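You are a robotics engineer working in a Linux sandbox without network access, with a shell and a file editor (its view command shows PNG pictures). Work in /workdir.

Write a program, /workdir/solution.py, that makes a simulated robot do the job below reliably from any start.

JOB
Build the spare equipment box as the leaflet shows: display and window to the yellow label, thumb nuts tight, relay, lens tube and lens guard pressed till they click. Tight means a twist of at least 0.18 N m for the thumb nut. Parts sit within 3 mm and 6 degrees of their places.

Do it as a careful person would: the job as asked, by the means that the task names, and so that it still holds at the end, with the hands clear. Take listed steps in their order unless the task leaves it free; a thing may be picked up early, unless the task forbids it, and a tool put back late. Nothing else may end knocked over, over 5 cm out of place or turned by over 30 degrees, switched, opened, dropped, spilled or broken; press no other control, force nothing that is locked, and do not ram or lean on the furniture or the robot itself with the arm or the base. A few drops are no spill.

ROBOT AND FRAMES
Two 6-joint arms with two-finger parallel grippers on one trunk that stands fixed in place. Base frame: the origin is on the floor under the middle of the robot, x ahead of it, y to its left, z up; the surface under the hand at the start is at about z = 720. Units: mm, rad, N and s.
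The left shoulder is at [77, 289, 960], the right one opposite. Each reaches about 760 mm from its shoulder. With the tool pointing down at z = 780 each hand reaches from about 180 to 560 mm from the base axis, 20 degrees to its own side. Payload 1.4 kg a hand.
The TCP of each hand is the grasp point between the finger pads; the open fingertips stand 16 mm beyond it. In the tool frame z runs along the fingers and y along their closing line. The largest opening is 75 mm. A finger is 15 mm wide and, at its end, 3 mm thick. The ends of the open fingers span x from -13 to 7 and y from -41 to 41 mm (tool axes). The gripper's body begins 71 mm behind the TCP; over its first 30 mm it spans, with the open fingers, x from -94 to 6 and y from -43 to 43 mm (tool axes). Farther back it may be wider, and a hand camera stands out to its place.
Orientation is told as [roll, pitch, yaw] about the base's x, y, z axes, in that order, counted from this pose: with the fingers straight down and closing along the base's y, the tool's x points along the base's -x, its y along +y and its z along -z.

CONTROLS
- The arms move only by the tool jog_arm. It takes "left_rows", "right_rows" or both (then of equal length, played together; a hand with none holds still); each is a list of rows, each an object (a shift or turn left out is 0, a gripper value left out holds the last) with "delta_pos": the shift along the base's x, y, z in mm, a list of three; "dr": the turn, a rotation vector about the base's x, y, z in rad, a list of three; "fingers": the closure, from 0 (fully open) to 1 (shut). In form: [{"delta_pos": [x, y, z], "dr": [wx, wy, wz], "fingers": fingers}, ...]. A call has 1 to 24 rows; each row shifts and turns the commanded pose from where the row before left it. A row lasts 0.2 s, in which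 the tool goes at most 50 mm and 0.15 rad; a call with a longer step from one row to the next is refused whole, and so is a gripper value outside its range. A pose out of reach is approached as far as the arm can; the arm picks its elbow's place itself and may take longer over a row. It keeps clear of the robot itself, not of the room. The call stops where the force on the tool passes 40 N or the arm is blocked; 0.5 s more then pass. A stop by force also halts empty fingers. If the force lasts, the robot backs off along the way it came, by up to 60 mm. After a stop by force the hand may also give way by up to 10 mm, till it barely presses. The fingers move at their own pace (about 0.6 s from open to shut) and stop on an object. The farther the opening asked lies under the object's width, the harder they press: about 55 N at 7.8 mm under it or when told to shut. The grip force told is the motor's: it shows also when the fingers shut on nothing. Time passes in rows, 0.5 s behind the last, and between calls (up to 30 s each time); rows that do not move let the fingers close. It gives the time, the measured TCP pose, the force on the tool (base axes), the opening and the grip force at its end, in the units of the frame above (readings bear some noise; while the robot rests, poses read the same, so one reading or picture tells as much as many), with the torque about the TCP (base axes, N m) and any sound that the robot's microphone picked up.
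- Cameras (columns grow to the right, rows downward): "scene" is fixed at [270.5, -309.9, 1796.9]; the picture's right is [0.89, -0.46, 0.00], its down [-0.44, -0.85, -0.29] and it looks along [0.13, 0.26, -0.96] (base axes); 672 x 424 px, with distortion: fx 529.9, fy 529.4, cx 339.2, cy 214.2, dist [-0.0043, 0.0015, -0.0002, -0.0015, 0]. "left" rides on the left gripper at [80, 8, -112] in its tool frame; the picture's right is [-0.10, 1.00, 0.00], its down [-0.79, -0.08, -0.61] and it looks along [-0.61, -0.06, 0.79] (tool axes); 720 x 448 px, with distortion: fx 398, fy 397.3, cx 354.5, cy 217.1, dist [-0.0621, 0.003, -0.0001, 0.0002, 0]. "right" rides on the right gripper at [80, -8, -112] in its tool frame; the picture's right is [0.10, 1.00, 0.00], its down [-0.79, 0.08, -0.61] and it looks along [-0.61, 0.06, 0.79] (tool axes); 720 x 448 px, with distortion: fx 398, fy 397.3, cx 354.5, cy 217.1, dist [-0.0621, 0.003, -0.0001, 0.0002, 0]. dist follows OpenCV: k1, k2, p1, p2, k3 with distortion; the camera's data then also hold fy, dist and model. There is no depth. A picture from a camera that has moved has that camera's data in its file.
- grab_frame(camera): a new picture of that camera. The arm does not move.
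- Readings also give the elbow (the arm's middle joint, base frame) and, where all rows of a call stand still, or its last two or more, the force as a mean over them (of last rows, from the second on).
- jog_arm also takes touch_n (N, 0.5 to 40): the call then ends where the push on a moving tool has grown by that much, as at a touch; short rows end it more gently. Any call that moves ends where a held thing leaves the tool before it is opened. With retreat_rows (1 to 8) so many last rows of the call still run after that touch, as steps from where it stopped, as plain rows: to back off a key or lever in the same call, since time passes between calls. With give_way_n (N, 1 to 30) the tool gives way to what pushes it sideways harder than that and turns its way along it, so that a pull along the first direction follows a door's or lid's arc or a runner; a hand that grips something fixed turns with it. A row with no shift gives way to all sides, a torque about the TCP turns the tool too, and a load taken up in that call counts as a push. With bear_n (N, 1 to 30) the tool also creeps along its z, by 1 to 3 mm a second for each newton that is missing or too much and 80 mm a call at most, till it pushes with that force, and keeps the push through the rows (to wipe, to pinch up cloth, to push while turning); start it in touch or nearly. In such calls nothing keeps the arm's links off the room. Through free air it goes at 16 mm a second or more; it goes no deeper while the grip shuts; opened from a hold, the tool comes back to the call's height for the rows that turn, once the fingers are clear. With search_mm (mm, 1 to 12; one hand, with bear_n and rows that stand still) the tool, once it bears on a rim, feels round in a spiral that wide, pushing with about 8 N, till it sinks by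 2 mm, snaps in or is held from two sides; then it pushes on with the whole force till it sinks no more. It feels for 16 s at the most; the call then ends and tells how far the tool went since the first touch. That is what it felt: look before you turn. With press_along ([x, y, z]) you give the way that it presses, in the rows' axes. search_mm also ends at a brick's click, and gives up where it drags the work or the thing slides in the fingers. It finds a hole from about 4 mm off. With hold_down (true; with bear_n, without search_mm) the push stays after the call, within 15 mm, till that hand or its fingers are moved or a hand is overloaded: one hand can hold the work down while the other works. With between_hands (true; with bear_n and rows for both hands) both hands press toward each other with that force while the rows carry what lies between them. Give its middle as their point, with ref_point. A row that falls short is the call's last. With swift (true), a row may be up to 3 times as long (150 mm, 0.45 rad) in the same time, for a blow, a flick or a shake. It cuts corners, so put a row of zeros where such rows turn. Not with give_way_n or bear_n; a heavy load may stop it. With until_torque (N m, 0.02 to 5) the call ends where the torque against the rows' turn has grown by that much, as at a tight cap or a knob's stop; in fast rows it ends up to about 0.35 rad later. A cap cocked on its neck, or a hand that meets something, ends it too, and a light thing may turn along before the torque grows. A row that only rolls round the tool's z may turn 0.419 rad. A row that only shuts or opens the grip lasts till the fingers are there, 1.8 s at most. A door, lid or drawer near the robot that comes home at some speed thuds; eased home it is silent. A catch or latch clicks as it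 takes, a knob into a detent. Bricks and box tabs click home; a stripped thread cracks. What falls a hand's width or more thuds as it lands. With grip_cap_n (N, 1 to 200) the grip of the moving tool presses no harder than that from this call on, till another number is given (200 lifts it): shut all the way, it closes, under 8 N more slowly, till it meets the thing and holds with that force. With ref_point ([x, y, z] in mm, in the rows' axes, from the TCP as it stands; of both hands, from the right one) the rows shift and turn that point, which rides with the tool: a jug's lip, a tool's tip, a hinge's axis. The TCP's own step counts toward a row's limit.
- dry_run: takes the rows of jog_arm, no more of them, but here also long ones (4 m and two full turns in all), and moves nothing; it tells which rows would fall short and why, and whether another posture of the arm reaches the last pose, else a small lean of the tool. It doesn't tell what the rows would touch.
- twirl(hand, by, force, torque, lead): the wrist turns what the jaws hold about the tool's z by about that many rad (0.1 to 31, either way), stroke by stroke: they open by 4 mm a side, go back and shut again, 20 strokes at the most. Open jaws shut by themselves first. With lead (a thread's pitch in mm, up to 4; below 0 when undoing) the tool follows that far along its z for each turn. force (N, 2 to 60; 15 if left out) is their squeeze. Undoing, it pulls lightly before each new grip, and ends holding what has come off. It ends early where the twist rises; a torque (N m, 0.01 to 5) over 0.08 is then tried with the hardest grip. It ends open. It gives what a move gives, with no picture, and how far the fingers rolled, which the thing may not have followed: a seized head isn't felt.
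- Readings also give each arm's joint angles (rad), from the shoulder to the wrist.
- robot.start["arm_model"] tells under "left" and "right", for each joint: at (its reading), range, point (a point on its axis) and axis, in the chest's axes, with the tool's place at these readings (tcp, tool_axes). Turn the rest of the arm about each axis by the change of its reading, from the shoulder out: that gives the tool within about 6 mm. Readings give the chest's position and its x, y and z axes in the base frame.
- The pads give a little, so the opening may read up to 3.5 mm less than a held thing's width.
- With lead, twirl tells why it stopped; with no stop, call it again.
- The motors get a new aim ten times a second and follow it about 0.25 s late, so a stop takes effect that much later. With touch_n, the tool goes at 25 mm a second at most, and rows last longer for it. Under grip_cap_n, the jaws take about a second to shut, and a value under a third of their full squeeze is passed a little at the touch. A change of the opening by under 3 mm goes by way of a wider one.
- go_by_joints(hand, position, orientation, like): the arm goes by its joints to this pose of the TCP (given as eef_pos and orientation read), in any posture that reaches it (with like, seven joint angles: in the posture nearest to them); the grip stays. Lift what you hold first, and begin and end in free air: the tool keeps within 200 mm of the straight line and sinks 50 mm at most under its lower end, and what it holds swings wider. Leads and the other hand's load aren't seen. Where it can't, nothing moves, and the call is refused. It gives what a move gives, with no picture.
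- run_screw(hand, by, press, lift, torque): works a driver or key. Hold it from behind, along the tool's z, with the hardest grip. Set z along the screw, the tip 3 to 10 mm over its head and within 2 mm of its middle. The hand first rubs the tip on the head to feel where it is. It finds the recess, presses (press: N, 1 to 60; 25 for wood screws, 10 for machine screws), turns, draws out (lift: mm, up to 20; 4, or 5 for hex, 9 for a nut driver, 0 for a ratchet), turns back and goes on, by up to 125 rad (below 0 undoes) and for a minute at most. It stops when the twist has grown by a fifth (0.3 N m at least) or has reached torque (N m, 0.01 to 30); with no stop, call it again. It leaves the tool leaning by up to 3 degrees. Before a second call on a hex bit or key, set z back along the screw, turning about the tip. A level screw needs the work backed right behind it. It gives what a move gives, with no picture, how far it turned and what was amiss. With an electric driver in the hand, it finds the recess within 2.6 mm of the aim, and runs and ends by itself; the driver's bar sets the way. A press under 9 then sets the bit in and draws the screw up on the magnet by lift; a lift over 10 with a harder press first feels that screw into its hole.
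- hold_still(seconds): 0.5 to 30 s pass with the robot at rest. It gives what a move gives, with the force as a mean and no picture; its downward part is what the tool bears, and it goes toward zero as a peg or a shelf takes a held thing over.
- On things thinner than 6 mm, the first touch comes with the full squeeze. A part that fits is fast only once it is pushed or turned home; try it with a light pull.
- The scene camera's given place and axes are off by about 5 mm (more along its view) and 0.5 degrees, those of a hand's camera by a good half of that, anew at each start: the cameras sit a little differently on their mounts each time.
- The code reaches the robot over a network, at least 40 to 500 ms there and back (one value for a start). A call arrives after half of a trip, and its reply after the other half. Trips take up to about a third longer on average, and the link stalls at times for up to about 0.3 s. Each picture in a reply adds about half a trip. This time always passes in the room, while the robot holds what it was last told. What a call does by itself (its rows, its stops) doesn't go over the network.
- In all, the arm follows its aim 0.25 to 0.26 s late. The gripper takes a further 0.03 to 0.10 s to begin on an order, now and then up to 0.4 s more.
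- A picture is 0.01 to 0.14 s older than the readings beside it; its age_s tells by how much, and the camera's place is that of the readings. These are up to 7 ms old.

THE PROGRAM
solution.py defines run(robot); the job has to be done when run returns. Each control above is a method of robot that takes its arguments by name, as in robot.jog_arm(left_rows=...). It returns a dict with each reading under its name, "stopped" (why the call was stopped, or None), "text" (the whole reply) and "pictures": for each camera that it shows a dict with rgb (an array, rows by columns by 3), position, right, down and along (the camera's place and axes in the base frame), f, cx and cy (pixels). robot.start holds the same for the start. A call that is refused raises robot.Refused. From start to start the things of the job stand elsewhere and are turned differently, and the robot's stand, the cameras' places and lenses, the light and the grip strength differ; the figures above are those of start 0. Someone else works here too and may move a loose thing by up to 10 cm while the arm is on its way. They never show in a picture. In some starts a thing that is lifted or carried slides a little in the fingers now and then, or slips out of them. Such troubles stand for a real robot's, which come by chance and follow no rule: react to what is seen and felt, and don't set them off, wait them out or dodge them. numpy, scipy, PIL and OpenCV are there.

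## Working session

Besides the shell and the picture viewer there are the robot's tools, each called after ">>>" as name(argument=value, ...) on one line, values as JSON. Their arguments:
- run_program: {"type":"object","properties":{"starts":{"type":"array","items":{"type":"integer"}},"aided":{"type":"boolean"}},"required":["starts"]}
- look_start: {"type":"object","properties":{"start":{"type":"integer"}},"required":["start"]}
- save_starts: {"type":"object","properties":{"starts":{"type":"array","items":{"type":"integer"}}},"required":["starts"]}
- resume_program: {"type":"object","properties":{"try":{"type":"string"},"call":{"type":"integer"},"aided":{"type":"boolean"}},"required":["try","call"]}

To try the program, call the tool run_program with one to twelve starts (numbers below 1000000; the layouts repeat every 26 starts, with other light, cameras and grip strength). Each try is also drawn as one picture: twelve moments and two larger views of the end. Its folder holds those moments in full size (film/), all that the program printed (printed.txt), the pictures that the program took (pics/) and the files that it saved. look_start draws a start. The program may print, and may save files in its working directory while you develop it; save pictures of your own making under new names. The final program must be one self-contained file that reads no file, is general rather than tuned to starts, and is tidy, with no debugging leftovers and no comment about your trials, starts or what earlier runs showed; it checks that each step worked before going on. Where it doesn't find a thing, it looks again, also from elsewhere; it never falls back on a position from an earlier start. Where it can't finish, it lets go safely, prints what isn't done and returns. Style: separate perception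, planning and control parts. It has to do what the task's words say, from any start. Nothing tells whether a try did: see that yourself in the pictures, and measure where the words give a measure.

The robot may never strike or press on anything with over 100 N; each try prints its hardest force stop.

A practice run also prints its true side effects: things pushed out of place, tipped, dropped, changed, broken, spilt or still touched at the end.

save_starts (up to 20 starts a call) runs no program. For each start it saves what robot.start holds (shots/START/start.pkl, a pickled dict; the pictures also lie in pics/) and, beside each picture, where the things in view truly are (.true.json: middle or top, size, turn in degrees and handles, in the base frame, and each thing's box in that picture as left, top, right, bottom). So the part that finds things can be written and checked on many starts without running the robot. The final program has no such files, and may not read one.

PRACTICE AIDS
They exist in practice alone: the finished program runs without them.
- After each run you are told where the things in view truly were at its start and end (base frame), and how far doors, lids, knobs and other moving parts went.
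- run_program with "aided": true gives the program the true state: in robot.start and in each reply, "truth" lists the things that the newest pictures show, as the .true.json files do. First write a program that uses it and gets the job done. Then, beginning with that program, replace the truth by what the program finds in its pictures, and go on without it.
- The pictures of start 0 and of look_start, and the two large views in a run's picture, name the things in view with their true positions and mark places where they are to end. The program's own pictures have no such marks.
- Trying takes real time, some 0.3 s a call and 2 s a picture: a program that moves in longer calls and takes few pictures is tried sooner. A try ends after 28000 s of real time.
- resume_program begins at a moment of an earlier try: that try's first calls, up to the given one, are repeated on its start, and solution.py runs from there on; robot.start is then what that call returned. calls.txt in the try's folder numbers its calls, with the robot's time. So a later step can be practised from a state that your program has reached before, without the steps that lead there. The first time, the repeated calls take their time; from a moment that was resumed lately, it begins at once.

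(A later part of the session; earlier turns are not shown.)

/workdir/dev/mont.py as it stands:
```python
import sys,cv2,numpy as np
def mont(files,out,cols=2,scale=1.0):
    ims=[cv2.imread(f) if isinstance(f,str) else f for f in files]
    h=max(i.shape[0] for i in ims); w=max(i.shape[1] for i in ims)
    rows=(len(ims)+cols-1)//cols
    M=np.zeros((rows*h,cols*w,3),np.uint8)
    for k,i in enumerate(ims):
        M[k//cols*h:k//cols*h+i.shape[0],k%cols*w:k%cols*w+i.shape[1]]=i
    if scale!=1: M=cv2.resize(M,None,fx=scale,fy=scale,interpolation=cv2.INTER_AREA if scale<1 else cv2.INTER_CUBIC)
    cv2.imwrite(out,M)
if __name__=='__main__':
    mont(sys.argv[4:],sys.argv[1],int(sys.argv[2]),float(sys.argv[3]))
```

```bash
cd /workdir; d=$(ls -d runs/* | tail -1); cat $d/printed.txt; ls $d; python3 dev/mont.py view/m.png 3 0.8 $(ls $d/pics/*right.png | tail -n +2)
```

```text
left cmd [ 300.  400. 1000.] err [1.  3.1 0.6] rot [ 0.3 -0.  -0.1] F [-3.3, -1.0, -1.5] op 75.3 
right cmd [ 380. -100.  900.] err [-0.9  0.4  0.3] rot [ 0.2 -0.  -0.3] F [-5.1, -2.3, -0.7] op 75.0 
fine
right cmd [ 381. -100.  900.] err [-0.8  0.4  0.4] rot [ 0.2 -0.1 -0.3] F [-3.4, -1.7, -0.4] op 75.0 
right cmd [ 382. -100.  900.] err [-0.7  0.   0.6] rot [ 0.2 -0.1 -0.3] F [-3.1, -1.7, -0.6] op 75.0 
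right cmd [ 383. -100.  900.] err [0.2 0.6 0.8] rot [ 0.2 -0.1 -0.3] F [-5.2, -2.0, -1.1] op 75.0 
right cmd [ 384. -100.  900.] err [0.3 0.8 0.4] rot [ 0.2 -0.1 -0.3] F [-4.0, -1.8, -0.6] op 75.0 
right cmd [ 385. -100.  900.] err [-0.3  1.1  0.9] rot [ 0.1  0.1 -0.1] F [-3.7, -2.8, -0.3] op 75.0 
right cmd [ 384. -100.  900.] err [0.  0.9 0.4] rot [ 0.   0.2 -0.1] F [3.2, 2.5, 1.1] op 75.0 
right cmd [ 383. -100.  900.] err [-0.5  0.6 -0.4] rot [-0.   0.3  0.1] F [3.5, 1.3, 0.2] op 75.0 
right cmd [ 382. -100.  900.] err [ 0.5  0.6 -0.4] rot [-0.   0.3  0.1] F [3.2, 0.9, 0.4] op 75.0 
right cmd [ 381. -100.  900.] err [ 0.   0.4 -0.3] rot [-0.1  0.4  0.1] F [5.1, 3.1, -0.2] op 75.0 
right cmd [ 380. -100.  900.] err [ 0.1  0.6 -0.3] rot [-0.   0.3  0.2] F [0.8, 0.4, 0.7] op 75.0 
right cmd [380. -99. 900.] err [-0.1  0.2 -0.1] rot [-0.   0.3  0.2] F [-1.5, -1.3, -0.3] op 75.0 
right cmd [380. -98. 900.] err [ 0.1 -0.1  0.2] rot [0.  0.2 0.2] F [-3.0, -2.0, -1.3] op 75.0 
right cmd [380. -97. 900.] err [0.6 0.  0.7] rot [0.1 0.1 0.3] F [-2.3, -2.1, -0.3] op 75.0 
right cmd [380. -96. 900.] err [ 0.  -0.1  0.7] rot [0.1 0.1 0.3] F [0.3, 0.0, 0.9] op 75.0 
right cmd [380. -97. 900.] err [0.1 0.  0.1] rot [0.  0.2 0.3] F [-4.0, -2.9, -0.3] op 75.0 
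right cmd [380. -98. 900.] err [-0.1  0.4  0.1] rot [0.  0.2 0.2] F [1.6, 1.4, 0.6] op 75.0 
right cmd [380. -99. 900.] err [ 0.   0.8 -0.3] rot [-0.   0.3  0.2] F [3.1, 1.6, -1.0] op 75.0 
right cmd [ 380. -100.  900.] err [-0.5  1.  -0.7] rot [-0.   0.3  0.1] F [2.1, 1.6, 0.5] op 75.0 
right cmd [ 380. -100.  899.] err [-1.   0.4 -0.4] rot [-0.   0.3  0.1] F [-3.2, -1.3, -0.3] op 75.0 
right cmd [ 380. -100.  898.] err [-0.1  1.   0.7] rot [0.  0.2 0.1] F [0.4, 0.1, 0.6] op 75.0 
right cmd [ 380. -100.  897.] err [-0.1  0.8  0.5] rot [0.  0.2 0.1] F [0.0, 0.8, 1.3] op 75.0 
right cmd [ 380. -100.  896.] err [-0.4  0.3  0.5] rot [-0.   0.3  0.1] F [4.3, 2.4, 0.5] op 75.0 
right cmd [ 380. -100.  897.] err [-0.3  0.7  0.2] rot [-0.   0.3  0.1] F [-1.4, -0.8, -0.1] op 75.0 
right cmd [ 380. -100.  898.] err [-0.5  1.2 -0.3] rot [0.  0.2 0.2] F [-0.1, -0.6, -1.2] op 75.0 
right cmd [ 380. -100.  899.] err [-0.9  1.2 -1.1] rot [-0.   0.3  0.2] F [-1.3, -0.4, -1.5] op 75.0 
right cmd [ 380. -100.  900.] err [-0.6  1.2 -0.9] rot [-0.   0.3  0.2] F [-2.9, -2.4, -0.8] op 75.0 
right cmd [ 380. -100.  900.] err [-0.5  1.  -0.8] rot [-0.   0.3  0.2] F [-1.2, -0.7, -1.0] op 75.0 
right cmd [ 380. -100.  900.] err [-0.4  1.1 -0.8] rot [-0.   0.3  0.2] F [-1.8, 0.3, 0.1] op 75.0 
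real 30.47974419593811
right cmd [430. -50. 880.] err [-0.3 -0.3  0.4] rot [ 0.1 -0.1 -0.3] F [-3.0, -2.0, 0.7] op 75.0 
right cmd [500. -30. 880.] err [-0.1  1.3 -0.1] rot [-0.3 -0.2 -0.2] F [-7.6, -4.2, -0.5] op 75.0 
right cmd [ 440. -120.  880.] err [-0.4  1.2 -0.1] rot [ 0.   0.1 -0.2] F [0.4, -0.1, -0.1] op 75.0 
[492.37 -93.38]
right cmd [492.4 -93.4 860. ] err [-0.47  0.68  0.8 ] rot [0.1 0.3 0.1] F [-6.8, -3.3, -0.7] op 75.0 
right cmd [492.4 -93.4 805. ] err [0.63 0.78 1.7 ] rot [ 0.   0.1 -0. ] F [-0.3, 0.0, 2.3] op 75.0 
right cmd [492.4 -93.4 805. ] err [-1.37  2.98  0.3 ] rot [1.  0.4 0.2] F [3.7, 1.2, 1.5] op 5.2 
right cmd [492.4 -93.4 805. ] err [-1.47  2.98  0.3 ] rot [1.  0.4 0.2] F [3.8, 2.0, 0.6] op 5.2 
right cmd [ 492.4 -153.4  805. ] err [ 2.23 14.28  0.5 ] rot [ 3.2 -0.8  0.3] F [3.0, 9.3, 0.4] op 5.2 
right cmd [ 492.4 -213.4  805. ] err [ 5.93 13.68 -0.2 ] rot [ 3.  -1.4  0.3] F [3.6, 7.7, -0.6] op 5.2 
right cmd [ 492.4 -213.4  805. ] err [-0.87  1.78 -0.6 ] rot [ 0.6  0.3 -0.1] F [2.0, 0.5, -0.2] op 52.8 
right cmd [ 492.4 -213.4  885. ] err [-0.87  0.98 -0.9 ] rot [ 0.5  0.3 -0.1] F [-0.9, 0.6, -2.6] op 52.8 
real 64.8835039138794
calls.txt
film
film.png
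log.pkl
pics
printed.txt
solution.py
```

View /workdir/view/m.png

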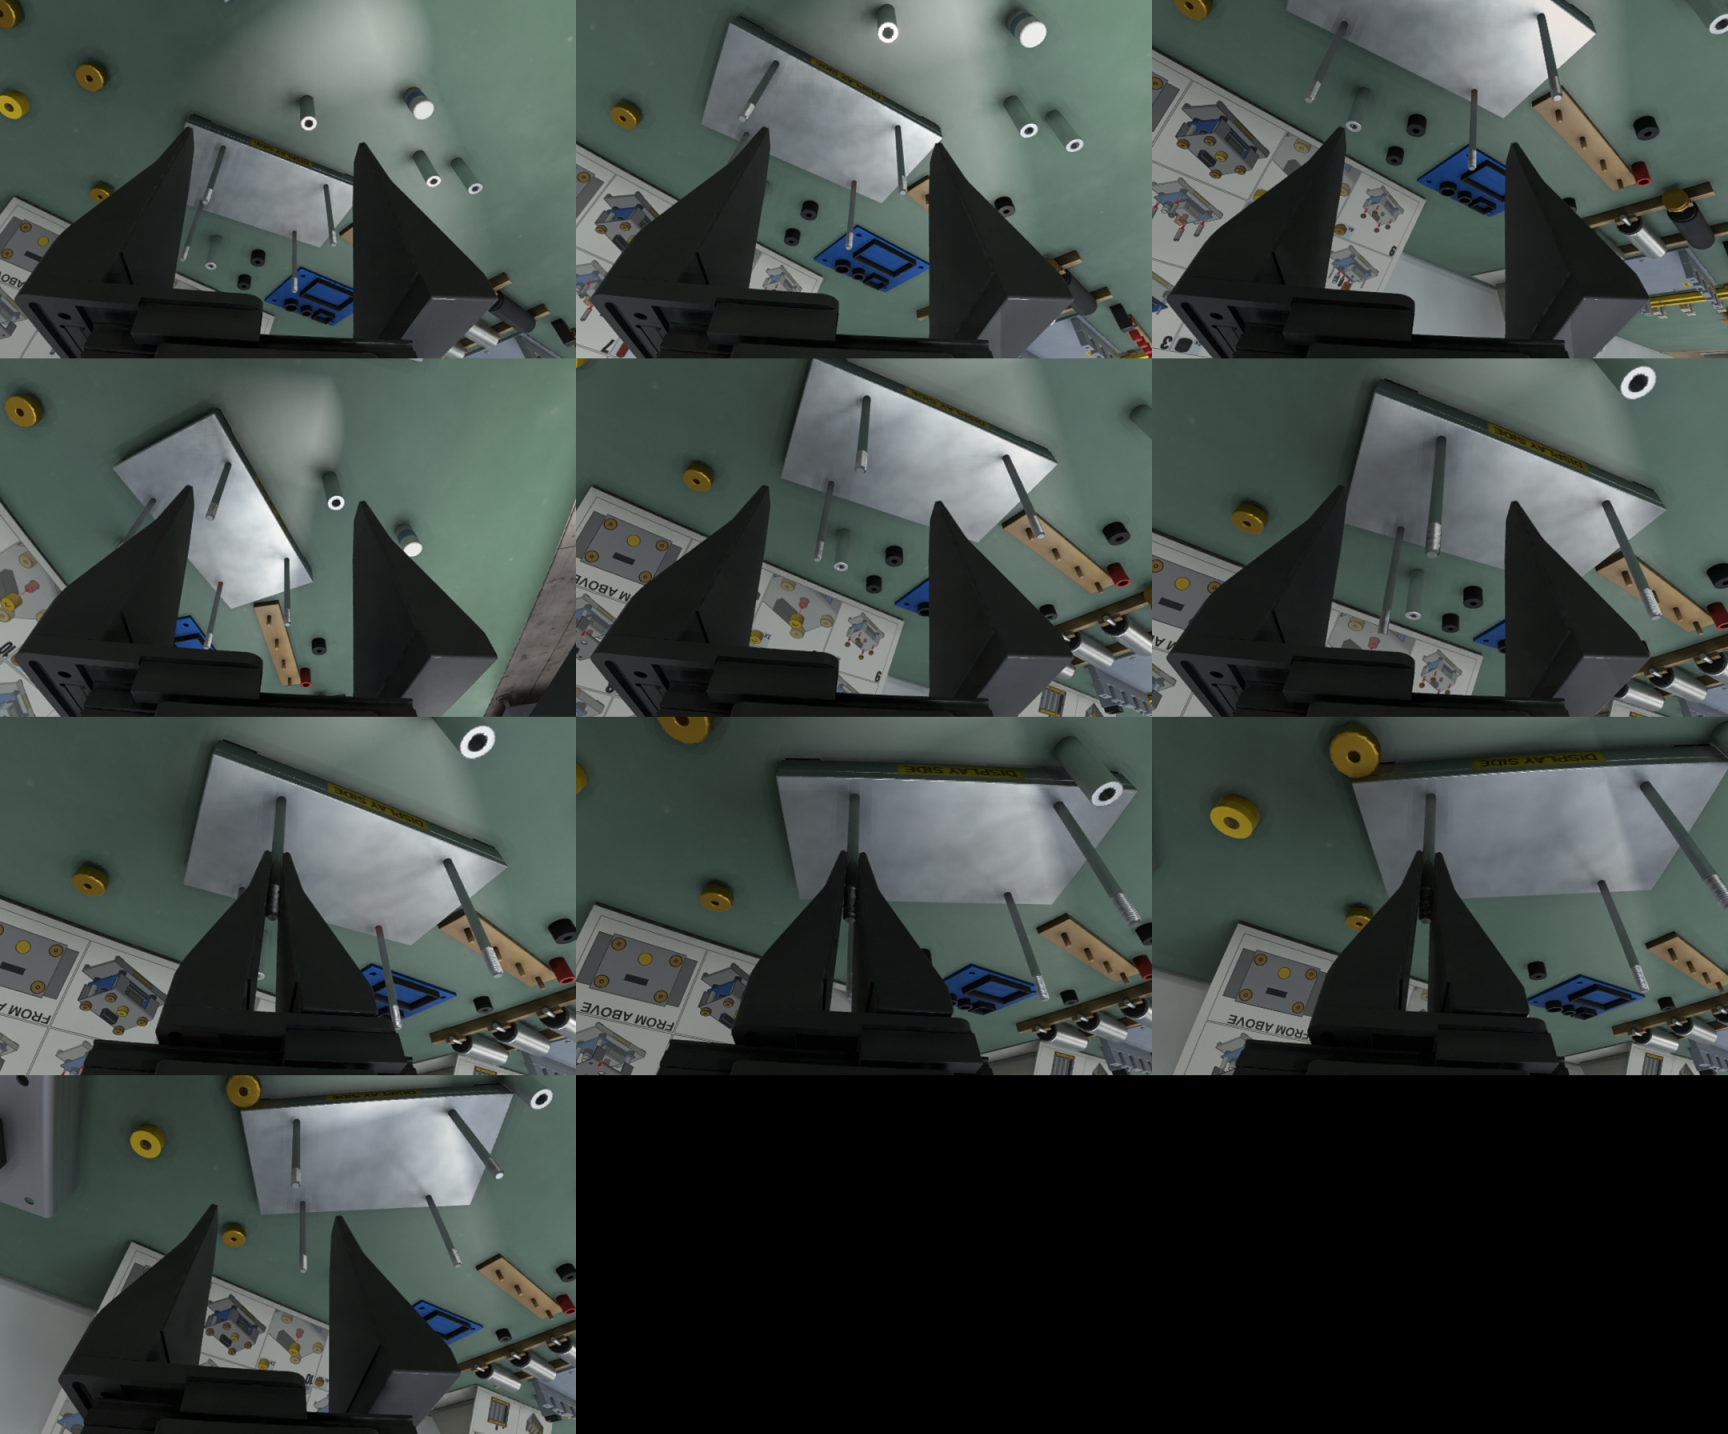

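```bash
cd /workdir
cat > dev/lay2.py <<'E'
import json,pickle,numpy as np,collections,cv2
def things(s):
    T={}
    for c in ('scene','left','right'):
        for t in json.load(open(f'shots/{s}/pics/000_{c}.true.json'))['things']:
            T[(t['name'],tuple(t['centre']))]=t
    return list(T.values())
def project(p,X):
    R=np.array([p['right'],p['down'],p['along']]); Y=(X-p['position'])@R.T
    x=Y[...,0]/Y[...,2]; y=Y[...,1]/Y[...,2]; r2=x*x+y*y; k=p['dist']
    f=1+k[0]*r2+k[1]*r2*r2
    return np.stack([p['f']*(x*f+2*k[2]*x*y+k[3]*(r2+2*x*x))+p['cx'],p['fy']*(y*f+k[2]*(r2+2*y*y)+2*k[3]*x*y)+p['cy']],-1)
if __name__=='__main__':
  ims=[]
  for s in range(26):
    out=[]
    for t in things(s):
        c=np.array(t['centre']); D=min(np.hypot(c[0]-60,c[1]-300),np.hypot(c[0]-60,c[1]+300))
        if D>610 or t['foot_top_z'][0]>721: out.append(f"{t['name'].split()[-1]}({c[0]:.0f},{c[1]:.0f},{t['foot_top_z'][0]:.0f}) {D:.0f}")
    print(s,'; '.join(out))
    st=pickle.load(open(f'shots/{s}/start.pkl','rb')); p=st['pictures']['scene']
    y,x=np.meshgrid(np.arange(600,-700,-2.),np.arange(900,130,-2.))
    uv=project(p,np.stack([x,y,np.full_like(x,725)],-1)).astype(np.float32)
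    im=cv2.remap(p['rgb'][...,::-1].copy(),uv[...,0],uv[...,1],cv2.INTER_CUBIC)
    for yy in (300,-300):
        for D in (480,650): cv2.circle(im,(int((600-yy)/2),int((900-60)/2)),D//2,(0,255,255),1)
    cv2.putText(im,str(s),(5,25),0,0.9,(0,0,255),2); ims.append(im)
  import sys; sys.path.insert(0,'dev')
  from mont import mont
  mont(ims[12:26]+ims[3:4],'view/m.png',3,1)
E
python3 dev/lay2.py; python3 - <<'E'
import pickle
L=pickle.load(open('/workdir/runs/006_start0/log.pkl','rb'))
for l in L: print([t['name'].split()[-1] for t in l['truth']])
for t in L[-1]['truth']: print(t)
E
```

```text
0 sleeve(633,-17,720) 639; damper(682,62,720) 666; damper(622,44,720) 618
1 sleeve(664,-60,720) 650; sleeve(695,57,720) 680
2 
3 bracket(616,-40,720) 614; sleeve(644,46,720) 637; plate(694,234,720) 637; hood(668,-211,720) 614
4 damper(646,-10,720) 654; sleeve(663,33,720) 659; hood(670,-481,720) 636
5 sleeve(664,-55,720) 652; cell(642,-101,720) 615
6 damper(628,-1,720) 642
7 bracket(632,-81,720) 612; damper(658,71,720) 640; plate(718,197,720) 666; cartridge(720,-114,720) 686; hood(724,-440,720) 679
8 damper(626,-51,720) 618; nut(674,-159,720) 630
9 sleeve(789,160,720) 742; plate(678,71,720) 659; cell(689,-54,720) 675; nut(666,-159,720) 622
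10 damper(631,-49,720) 624; damper(633,32,720) 633; sleeve(711,291,720) 651; nut(685,63,720) 668
11 sleeve(665,53,720) 653; sleeve(733,304,720) 673
12 bracket(608,13,720) 619; plate(691,251,720) 633; hood(684,-176,720) 636
13 sleeve(714,28,720) 708; sleeve(732,77,720) 708; gauge(726,-78,720) 702
14 sleeve(654,83,720) 632; damper(644,24,720) 646; gauge(644,-32,720) 643
15 damper(690,-94,720) 663; sleeve(487,69,728) 485; hood(733,-469,720) 694
16 
17 damper(694,188,720) 644; plate(656,77,720) 636
18 sleeve(701,222,720) 646; cartridge(701,-24,720) 698
19 damper(737,-162,720) 691; plate(678,134,720) 640
20 sleeve(648,116,720) 616
21 hood(652,-500,720) 625
22 sleeve(669,244,720) 612; cartridge(677,-139,720) 638; nut(654,-39,720) 649
23 bracket(645,-13,720) 652
24 damper(629,72,720) 613; hood(676,-328,720) 617; nut(684,-71,720) 665
25 sleeve(753,295,720) 693; cartridge(723,-51,720) 708
['bracket', 'damper', 'sleeve', 'damper', 'sleeve', 'damper', 'sleeve', 'damper', 'sleeve', 'plate', 'gauge', 'cell', 'cartridge', 'hood', 'nut', 'nut']
['bracket', 'damper', 'sleeve', 'damper', 'sleeve', 'damper', 'sleeve', 'damper', 'sleeve', 'plate', 'gauge', 'cell', 'cartridge', 'hood', 'nut', 'nut']
['bracket', 'damper', 'sleeve', 'damper', 'sleeve', 'damper', 'sleeve', 'damper', 'sleeve', 'plate', 'gauge', 'cell', 'cartridge', 'hood', 'nut', 'nut']
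['bracket', 'damper', 'sleeve', 'damper', 'sleeve', 'damper', 'sleeve', 'damper', 'sleeve', 'plate', 'gauge', 'cell', 'cartridge', 'hood', 'nut', 'nut']
['bracket', 'damper', 'sleeve', 'damper', 'sleeve', 'damper', 'sleeve', 'damper', 'sleeve', 'plate', 'gauge', 'cell', 'cartridge', 'hood', 'nut', 'nut']
['bracket', 'damper', 'sleeve', 'damper', 'sleeve', 'damper', 'sleeve', 'damper', 'sleeve', 'plate', 'gauge', 'cell', 'cartridge', 'hood', 'nut', 'nut']
['bracket', 'damper', 'sleeve', 'damper', 'sleeve', 'damper', 'sleeve', 'damper', 'sleeve', 'plate', 'gauge', 'cell', 'cartridge', 'hood', 'nut', 'nut']
['bracket', 'damper', 'sleeve', 'damper', 'sleeve', 'damper', 'sleeve', 'damper', 'sleeve', 'plate', 'gauge', 'cell', 'cartridge', 'hood', 'nut', 'nut']
['bracket', 'damper', 'sleeve', 'damper', 'sleeve', 'damper', 'sleeve', 'damper', 'sleeve', 'plate', 'gauge', 'cell', 'cartridge', 'hood', 'nut', 'nut']
['bracket', 'damper', 'sleeve', 'damper', 'sleeve', 'damper', 'sleeve', 'damper', 'sleeve', 'plate', 'gauge', 'cell', 'cartridge', 'hood', 'nut', 'nut']
{'name': 'stud bracket', 'centre': [491.0, -127.0, 771.0], 'size': [200.0, 105.0, 102.0], 'yaw': -48.0, 'tilt': 0, 'foot_top_z': [720.0, 822.0]}
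{'name': 'damper', 'centre': [579.0, 290.0, 727.0], 'size': [20.0, 20.0, 15.0], 'yaw': -71.0, 'tilt': 0, 'foot_top_z': [720.0, 735.0]}
{'name': 'spacer sleeve', 'centre': [633.0, -17.0, 743.0], 'size': [14.0, 14.0, 46.0], 'yaw': -149.0, 'tilt': 0, 'foot_top_z': [720.0, 766.0]}
{'name': 'damper', 'centre': [448.0, 194.0, 727.0], 'size': [20.0, 20.0, 15.0], 'yaw': 136.0, 'tilt': 0, 'foot_top_z': [720.0, 735.0]}
{'name': 'spacer sleeve', 'centre': [355.0, 119.0, 743.0], 'size': [14.0, 14.0, 46.0], 'yaw': 65.0, 'tilt': 0, 'foot_top_z': [720.0, 766.0]}
{'name': 'damper', 'centre': [682.0, 62.0, 727.0], 'size': [20.0, 20.0, 15.0], 'yaw': 154.0, 'tilt': 0, 'foot_top_z': [720.0, 735.0]}
{'name': 'spacer sleeve', 'centre': [379.0, -88.0, 743.0], 'size': [14.0, 14.0, 46.0], 'yaw': 105.0, 'tilt': 0, 'foot_top_z': [720.0, 766.0]}
{'name': 'damper', 'centre': [622.0, 44.0, 727.0], 'size': [20.0, 20.0, 15.0], 'yaw': -6.0, 'tilt': 0, 'foot_top_z': [720.0, 735.0]}
{'name': 'spacer sleeve', 'centre': [377.0, 79.0, 743.0], 'size': [14.0, 14.0, 46.0], 'yaw': -165.0, 'tilt': 0, 'foot_top_z': [720.0, 766.0]}
{'name': 'carrier plate', 'centre': [648.0, 182.0, 727.0], 'size': [140.0, 104.0, 15.0], 'yaw': -84.0, 'tilt': 0, 'foot_top_z': [720.0, 735.0]}
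{'name': 'spare gauge', 'centre': [345.0, -188.0, 741.0], 'size': [70.0, 40.0, 43.0], 'yaw': -112.0, 'tilt': 0, 'foot_top_z': [720.0, 763.0]}
{'name': 'backup cell', 'centre': [341.0, -322.0, 737.0], 'size': [14.0, 14.0, 34.0], 'yaw': 29.0, 'tilt': 0, 'foot_top_z': [720.0, 753.0]}
{'name': 'drier cartridge', 'centre': [339.0, 18.0, 737.0], 'size': [18.0, 18.0, 34.0], 'yaw': -12.0, 'tilt': 0, 'foot_top_z': [720.0, 754.0]}
{'name': 'hood', 'centre': [632.0, -400.0, 755.0], 'size': [147.0, 116.0, 70.0], 'yaw': 7.0, 'tilt': 0, 'foot_top_z': [720.0, 790.0]}
{'name': 'thumb nut', 'centre': [648.0, -169.0, 727.0], 'size': [26.0, 26.0, 15.0], 'yaw': 39.0, 'tilt': 0, 'foot_top_z': [720.0, 735.0]}
{'name': 'thumb nut', 'centre': [504.0, -313.0, 727.0], 'size': [26.0, 26.0, 15.0], 'yaw': 85.0, 'tilt': 0, 'foot_top_z': [720.0, 735.0]}
```

View /workdir/view/m.png

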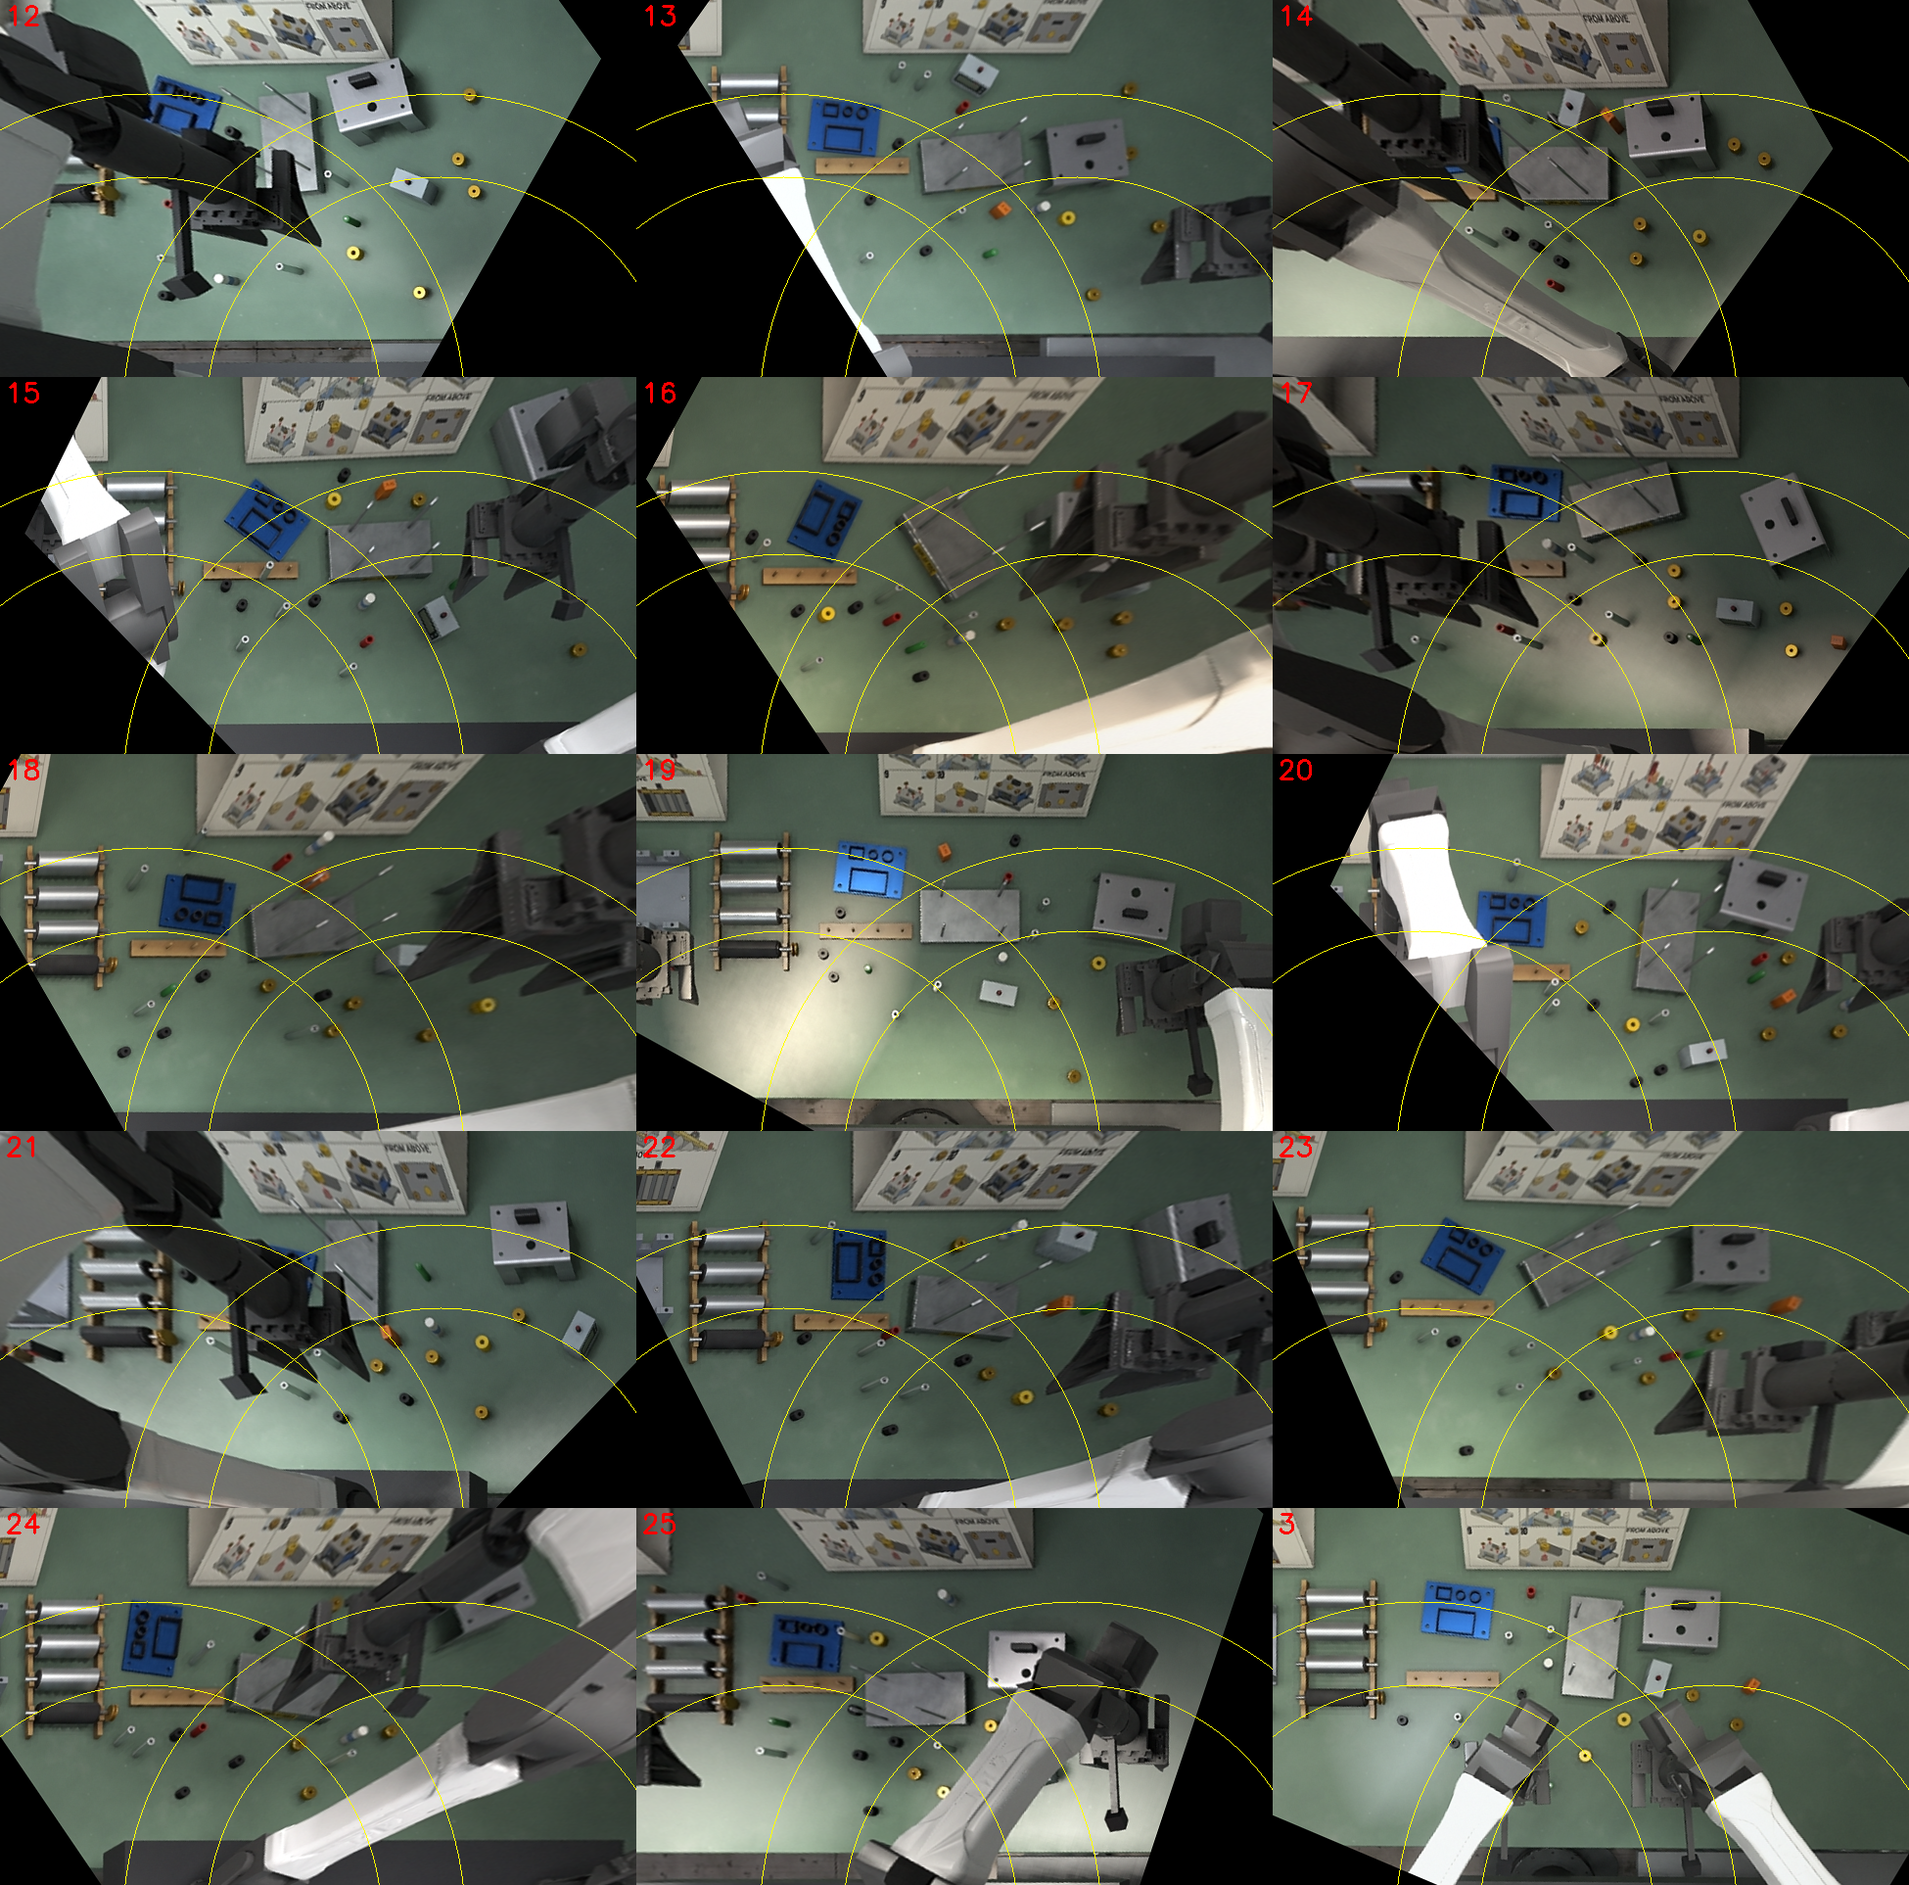

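```bash
cd /workdir; cat > dev/base0.py <<'E'
import numpy as np, cv2, pickle, time
from scipy.spatial.transform import Rotation as Rot
np.set_printoptions(precision=2,suppress=True,linewidth=160)
R0=np.diag([-1.,1.,-1.])
def rot_of(rpy): return Rot.from_euler('xyz',rpy).as_matrix()@R0
def ori(yaw=0,pitch=0,roll=0): return Rot.from_euler('xyz',[roll,pitch,yaw]).as_matrix()@R0
def Rx(a): c,s=np.cos(a),np.sin(a); return np.array([[1,0,0],[0,c,-s],[0,s,c]])
def Ry(a): c,s=np.cos(a),np.sin(a); return np.array([[c,0,s],[0,1,0],[-s,0,c]])
def Rz(a): c,s=np.cos(a),np.sin(a); return np.array([[c,-s,0],[s,c,0],[0,0,1]])
def base(side): return np.array([60,300. if side=='left' else -300.,960])
def fk(side,q):
    A=Rz(q[0]); phi=q[1]+q[2]+q[3]
    R=A@Ry(phi)@Rx(q[4])@Rz(q[5])
    return base(side)+A@(np.array([20,0,0])+Ry(q[1])@[0,0,264]+Ry(q[1]+q[2])@[-60,0,245]+Ry(phi)@[0,0,74])+R@[44,0,166.3],R
def canon(side,j):
    s=-1 if side=='left' else 1
    return np.array([s*j[0],j[1],j[3],j[4],s*(j[5]-np.pi/2),s*j[6]])
def ik(side,p,R):
    W=np.array(p)-R@[44,0,166.3]-base(side); az=np.arctan2(W[1],W[0])
    M=Rz(-az)@R; b=-np.arcsin(M[1,2]); phi=np.arctan2(M[0,2],M[2,2])%(2*np.pi); g=np.arctan2(M[1,0],M[1,1])
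    r=np.hypot(W[0],W[1])-20-74*np.sin(phi); h=W[2]-74*np.cos(phi); d=np.hypot(r,h); l2=np.hypot(60,245)
    c=(d*d-264**2-l2**2)/(2*264*l2)
    if c>0.998: return None
    e=np.arccos(c); q2=np.arctan2(r,h)-np.arctan2(l2*np.sin(e),264+l2*np.cos(e)); q3=e+np.arctan2(60,245)
    q=np.array([az,q2,q3,phi-q2-q3,b,g])
    if abs(q[3])>1.52 or abs(b)>1.5 or abs(g)>2.04 or q2>2.04: return None
    return q
LOG=[]
def radial(side,p):
    return np.arctan2(p[1]-(300 if side=='left' else -300),p[0]-60)
class Arm:
    def __init__(s,robot,side):
        s.r=robot; s.side=side; s.upd(robot.start); s.cp=s.p.copy(); s.cR=s.R.copy(); s.verbose=True
    def upd(s,o):
        s.o=o; s.p=np.array(o[s.side+'_eef_pos'],float); s.R=rot_of(o[s.side+'_orientation'])
    def jog(s,rows,**k):
        o=s.r.jog_arm(**{s.side+'_rows':rows},**k); s.upd(o); s.say(o); return o
    def say(s,o):
        for l in o['text'].split('\n'):
            if not l.startswith(('left_','right_','chest','t:')) and 'joints allow' not in l: print('   >',l)
    def report(s,o):
        if s.verbose: print(s.side,'t',o['t'],'cmd',s.cp.round(1),'err',s.p-s.cp,'rot',np.degrees(Rot.from_matrix(s.R@s.cR.T).as_rotvec()).round(1),'F',o[s.side+'_ft_force'],'op',o[s.side+'_opening'],o['stopped'] or '')
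    def go(s,p,R=None,step=45,fingers=None,**k):
        p=np.array(p,float); R=s.cR if R is None else R
        d=p-s.cp; w=Rot.from_matrix(R@s.cR.T).as_rotvec()
        n=int(max(1,np.ceil(np.linalg.norm(d)/step),np.ceil(np.linalg.norm(w)/0.14)))
        rows=[{'delta_pos':list(d/n),'dr':list(w/n)} for i in range(n)]
        if fingers is not None: rows[0]['fingers']=fingers
        for i in range(0,n,24): o=s.jog(rows[i:i+24],**k)
        s.cp=p; s.cR=R; s.report(o)
        if o['stopped'] or 'out of reach' in o['text']: s.cp=s.p.copy(); s.cR=s.R.copy()
        return o
    def goj(s,p,R,fingers=None):
        q0=ik(s.side,s.cp,s.cR); q1=ik(s.side,p,R)
        if q1 is None: print('no ik',p); return None
        if q0 is None: q0=canon(s.side,s.o[s.side+'_joint angles'])
        for n in range(1,200):
            P=[(s.cp,s.cR)]+[fk(s.side,q0+(q1-q0)*k/n) for k in range(1,n+1)]
            rows=[{'delta_pos':list(b[0]-a[0]),'dr':list(Rot.from_matrix(b[1]@a[1].T).as_rotvec())} for a,b in zip(P,P[1:])]
            if all(np.linalg.norm(r['delta_pos'])<49 and np.linalg.norm(r['dr'])<0.148 for r in rows): break
        if fingers is not None: rows[0]['fingers']=fingers
        for i in range(0,n,24): o=s.jog(rows[i:i+24])
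        s.cp=np.array(p,float); s.cR=R; s.report(o)
        if o['stopped'] or 'out of reach' in o['text']: s.cp=s.p.copy(); s.cR=s.R.copy()
        return o
    def look(s,cam=None,tag=''):
        cam=cam or s.side
        o=s.r.grab_frame(camera=cam)
        LOG.append(dict(cam=cam,tag=tag,pic=o['pictures'][cam],truth=o.get('truth'),q=s.o[s.side+'_joint angles'],p=s.p,R=s.R,opening=s.o[s.side+'_opening'],o={k:v for k,v in s.o.items() if k not in('pictures','truth')}))
        return o
def dump(): pickle.dump(LOG,open('log.pkl','wb'))
def polar(side,r,az,z,tilt=0,dyaw=0):
    b=base(side); return np.array([b[0]+r*np.cos(az),b[1]+r*np.sin(az),z]),ori(yaw=az+dyaw,pitch=-tilt)
E
cat dev/base0.py > solution.py; cat >> solution.py <<'E'
def run(robot):
    t0=time.time()
    L=Arm(robot,'left'); R=Arm(robot,'right'); L.verbose=R.verbose=False
    L.goj(*polar('left',250,0.9,980),fingers=1); R.goj(*polar('right',250,-1.1,980),fingers=1)
    R.look('scene')
    for A,s in ((R,1),(L,-1)):
        for r,az,z,tilt,dy in ((230,-0.6,980,0,0),(200,0.1,980,0,0),(230,0.8,980,0,0),(400,0.9,960,0,-0.5),(430,0.6,940,0,0),(430,0.1,940,0,0),(430,-0.4,940,0,0),
              (400,-0.1,900,0,1.2),(380,0.5,900,0,1.5),(380,0.6,900,0,-1.4),(330,0.6,860,0,0),(480,0.5,880,0.4,0),(330,0.5,900,-0.3,0),(430,0.7,860,0.1,0.7)):
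            if A.goj(*polar(A.side,r,s*az,z,tilt,s*dy)): A.look()
        A.goj(*polar(A.side,250,-s*0.9,980))
    print('real',t0,time.time())
    dump()
E
```

```text
(no output)
```

>>> run_program(starts=[0,13,19,7], aided=true)

```text
start 0: the program ran to its end; ended at 76 s after 49 calls; force stops 0; side effects: none; picture: runs/007_start0/film.png
truly, at the start (base frame, mm): stud bracket middle [516.0, -27.0, 771.0], turned -75.0 degrees; damper middle [579.0, 290.0, 727.0], turned -71.0 degrees; spacer sleeve middle [633.0, -17.0, 743.0], turned -149.0 degrees; damper middle [448.0, 194.0, 727.0], turned 136.0 degrees; spacer sleeve middle [355.0, 119.0, 743.0], turned 65.0 degrees; damper middle [682.0, 62.0, 727.0], turned 154.0 degrees; spacer sleeve middle [408.0, -55.0, 743.0], turned 110.0 degrees; damper middle [622.0, 44.0, 727.0], turned -6.0 degrees; spacer sleeve middle [377.0, 79.0, 743.0], turned -165.0 degrees; carrier plate middle [648.0, 182.0, 727.0], turned -84.0 degrees; spare gauge middle [345.0, -188.0, 741.0], turned -112.0 degrees; backup cell middle [341.0, -322.0, 737.0], turned 29.0 degrees; drier cartridge middle [339.0, 18.0, 737.0], turned -12.0 degrees; hood middle [632.0, -400.0, 755.0], turned 7.0 degrees; thumb nut middle [648.0, -169.0, 727.0], turned 39.0 degrees; thumb nut middle [504.0, -313.0, 727.0], turned 85.0 degrees
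truly, at the end (base frame, mm): stud bracket middle [516.0, -27.0, 771.0], turned -75.0 degrees; damper middle [579.0, 290.0, 727.0], turned -71.0 degrees; spacer sleeve middle [633.0, -17.0, 743.0], turned -149.0 degrees; damper middle [448.0, 194.0, 727.0], turned 136.0 degrees; spacer sleeve middle [355.0, 119.0, 743.0], turned 65.0 degrees; damper middle [682.0, 62.0, 727.0], turned 154.0 degrees; spacer sleeve middle [408.0, -55.0, 743.0], turned 110.0 degrees; damper middle [622.0, 44.0, 727.0], turned -6.0 degrees; spacer sleeve middle [377.0, 79.0, 743.0], turned -165.0 degrees; carrier plate middle [648.0, 182.0, 727.0], turned -84.0 degrees; spare gauge middle [345.0, -188.0, 741.0], turned -112.0 degrees; backup cell middle [341.0, -322.0, 737.0], turned 29.0 degrees; drier cartridge middle [339.0, 18.0, 737.0], turned -12.0 degrees; hood middle [632.0, -400.0, 755.0], turned 7.0 degrees; thumb nut middle [648.0, -169.0, 727.0], turned 39.0 degrees; thumb nut middle [504.0, -313.0, 727.0], turned 85.0 degrees
no ik [414.89 -57.2  940.  ]
no ik [ 487.85 -257.07  940.  ]
no ik [ 456.06 -467.45  940.  ]
no ik [414.89  57.2  940.  ]
no ik [487.85 257.07 940.  ]
no ik [456.06 467.45 940.  ]
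real 1797869574.9187074 1797869674.5502973

start 13: the program ran to its end; ended at 63 s after 49 calls; force stops 0; side effects: none; picture: runs/007_start13/film.png
truly, at the start (base frame, mm): stud bracket middle [556.0, -75.0, 771.0], turned -85.0 degrees; damper middle [347.0, 263.0, 727.0], turned -51.0 degrees; spacer sleeve middle [361.0, 140.0, 743.0], turned 67.0 degrees; damper middle [378.0, 14.0, 727.0], turned 3.0 degrees; spacer sleeve middle [714.0, 28.0, 743.0], turned -10.0 degrees; damper middle [595.0, 70.0, 727.0], turned 110.0 degrees; spacer sleeve middle [732.0, 77.0, 743.0], turned -10.0 degrees; damper middle [483.0, 128.0, 727.0], turned 159.0 degrees; spacer sleeve middle [449.0, -40.0, 743.0], turned -88.0 degrees; carrier plate middle [632.0, 179.0, 727.0], turned -96.0 degrees; spare gauge middle [726.0, -78.0, 741.0], turned -120.0 degrees; backup cell middle [370.0, -112.0, 737.0], turned -59.0 degrees; drier cartridge middle [461.0, -212.0, 737.0], turned 49.0 degrees; hood middle [561.0, -281.0, 755.0], turned -82.0 degrees; thumb nut middle [287.0, -325.0, 727.0], turned -58.0 degrees; thumb nut middle [425.0, -458.0, 727.0], turned -23.0 degrees
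truly, at the end (base frame, mm): stud bracket middle [556.0, -75.0, 771.0], turned -85.0 degrees; spacer sleeve middle [361.0, 140.0, 743.0], turned 67.0 degrees; damper middle [378.0, 14.0, 727.0], turned 3.0 degrees; spacer sleeve middle [714.0, 28.0, 743.0], turned -10.0 degrees; damper middle [595.0, 70.0, 727.0], turned 110.0 degrees; spacer sleeve middle [732.0, 77.0, 743.0], turned -10.0 degrees; damper middle [483.0, 128.0, 727.0], turned 159.0 degrees; spacer sleeve middle [449.0, -40.0, 743.0], turned -88.0 degrees; carrier plate middle [632.0, 179.0, 727.0], turned -96.0 degrees; spare gauge middle [726.0, -78.0, 741.0], turned -120.0 degrees; backup cell middle [370.0, -112.0, 737.0], turned -59.0 degrees; drier cartridge middle [461.0, -212.0, 737.0], turned 49.0 degrees; hood middle [561.0, -281.0, 755.0], turned -82.0 degrees; thumb nut middle [287.0, -325.0, 727.0], turned -58.0 degrees; thumb nut middle [425.0, -458.0, 727.0], turned -23.0 degrees; thumb nut middle [573.0, -398.0, 727.0], turned 101.0 degrees
no ik [414.89 -57.2  940.  ]
no ik [ 487.85 -257.07  940.  ]
no ik [ 456.06 -467.45  940.  ]
no ik [414.89  57.2  940.  ]
no ik [487.85 257.07 940.  ]
no ik [456.06 467.45 940.  ]
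real 1797869575.5708146 1797869664.3342378

start 19: the program ran to its end; ended at 64 s after 49 calls; force stops 0; side effects: none; picture: runs/007_start19/film.png
truly, at the start (base frame, mm): stud bracket middle [580.0, -69.0, 771.0], turned 90.0 degrees; damper middle [457.0, 208.0, 727.0], turned 114.0 degrees; spacer sleeve middle [601.0, -216.0, 743.0], turned -14.0 degrees; damper middle [504.0, 229.0, 727.0], turned 40.0 degrees; spacer sleeve middle [436.0, -3.0, 743.0], turned 146.0 degrees; damper middle [588.0, 195.0, 727.0], turned -53.0 degrees; spacer sleeve middle [538.0, -194.0, 743.0], turned -104.0 degrees; damper middle [737.0, -162.0, 727.0], turned 172.0 degrees; spacer sleeve middle [378.0, 81.0, 743.0], turned 126.0 degrees; carrier plate middle [678.0, 134.0, 727.0], turned -97.0 degrees; spare gauge middle [421.0, -124.0, 741.0], turned -102.0 degrees; backup cell middle [472.0, 137.0, 737.0], turned -60.0 degrees; drier cartridge middle [494.0, -133.0, 737.0], turned 149.0 degrees; hood middle [591.0, -387.0, 755.0], turned 82.0 degrees; thumb nut middle [405.0, -241.0, 727.0], turned 60.0 degrees; thumb nut middle [256.0, -282.0, 727.0], turned 167.0 degrees
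truly, at the end (base frame, mm): stud bracket middle [580.0, -69.0, 771.0], turned 90.0 degrees; damper middle [457.0, 208.0, 727.0], turned 114.0 degrees; spacer sleeve middle [601.0, -216.0, 743.0], turned -14.0 degrees; damper middle [504.0, 229.0, 727.0], turned 40.0 degrees; spacer sleeve middle [436.0, -3.0, 743.0], turned 146.0 degrees; damper middle [588.0, 195.0, 727.0], turned -53.0 degrees; spacer sleeve middle [538.0, -194.0, 743.0], turned -104.0 degrees; damper middle [737.0, -162.0, 727.0], turned 172.0 degrees; spacer sleeve middle [378.0, 81.0, 743.0], turned 126.0 degrees; carrier plate middle [678.0, 134.0, 727.0], turned -97.0 degrees; spare gauge middle [421.0, -124.0, 741.0], turned -102.0 degrees; backup cell middle [472.0, 137.0, 737.0], turned -60.0 degrees; drier cartridge middle [494.0, -133.0, 737.0], turned 149.0 degrees; hood middle [591.0, -387.0, 755.0], turned 82.0 degrees; thumb nut middle [405.0, -241.0, 727.0], turned 60.0 degrees; thumb nut middle [256.0, -282.0, 727.0], turned 167.0 degrees
no ik [414.89 -57.2  940.  ]
no ik [ 487.85 -257.07  940.  ]
no ik [ 456.06 -467.45  940.  ]
no ik [414.89  57.2  940.  ]
no ik [487.85 257.07 940.  ]
no ik [456.06 467.45 940.  ]
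real 1797869574.9122493 1797869663.8365676

start 7: the program ran to its end; ended at 62 s after 49 calls; force stops 0; side effects: none; picture: runs/007_start7/film.png
truly, at the start (base frame, mm): stud bracket middle [632.0, -81.0, 771.0], turned -89.0 degrees; damper middle [572.0, 233.0, 727.0], turned 85.0 degrees; spacer sleeve middle [383.0, -29.0, 743.0], turned 67.0 degrees; damper middle [509.0, 109.0, 727.0], turned -170.0 degrees; spacer sleeve middle [519.0, 290.0, 743.0], turned -80.0 degrees; damper middle [383.0, 137.0, 727.0], turned -121.0 degrees; spacer sleeve middle [482.0, -64.0, 743.0], turned 105.0 degrees; damper middle [658.0, 71.0, 727.0], turned 103.0 degrees; spacer sleeve middle [397.0, 63.0, 743.0], turned 105.0 degrees; carrier plate middle [718.0, 197.0, 727.0], turned 171.0 degrees; spare gauge middle [575.0, -299.0, 741.0], turned -143.0 degrees; backup cell middle [530.0, -143.0, 737.0], turned -157.0 degrees; drier cartridge middle [720.0, -114.0, 737.0], turned -73.0 degrees; hood middle [724.0, -440.0, 755.0], turned -51.0 degrees; thumb nut middle [443.0, -188.0, 727.0], turned 31.0 degrees; thumb nut middle [484.0, -239.0, 727.0], turned 118.0 degrees
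truly, at the end (base frame, mm): stud bracket middle [632.0, -81.0, 771.0], turned -89.0 degrees; damper middle [572.0, 233.0, 727.0], turned 85.0 degrees; spacer sleeve middle [383.0, -29.0, 743.0], turned 67.0 degrees; damper middle [509.0, 109.0, 727.0], turned -170.0 degrees; spacer sleeve middle [519.0, 290.0, 743.0], turned -80.0 degrees; damper middle [383.0, 137.0, 727.0], turned -121.0 degrees; spacer sleeve middle [482.0, -64.0, 743.0], turned 105.0 degrees; damper middle [658.0, 71.0, 727.0], turned 103.0 degrees; spacer sleeve middle [397.0, 63.0, 743.0], turned 105.0 degrees; carrier plate middle [718.0, 197.0, 727.0], turned 171.0 degrees; spare gauge middle [575.0, -299.0, 741.0], turned -143.0 degrees; backup cell middle [530.0, -143.0, 737.0], turned -157.0 degrees; drier cartridge middle [720.0, -114.0, 737.0], turned -73.0 degrees; hood middle [724.0, -440.0, 755.0], turned -51.0 degrees; thumb nut middle [443.0, -188.0, 727.0], turned 31.0 degrees; thumb nut middle [484.0, -239.0, 727.0], turned 118.0 degrees
no ik [414.89 -57.2  940.  ]
no ik [ 487.85 -257.07  940.  ]
no ik [ 456.06 -467.45  940.  ]
no ik [414.89  57.2  940.  ]
no ik [487.85 257.07 940.  ]
no ik [456.06 467.45 940.  ]
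real 1797869575.685619 1797869665.1392853
```

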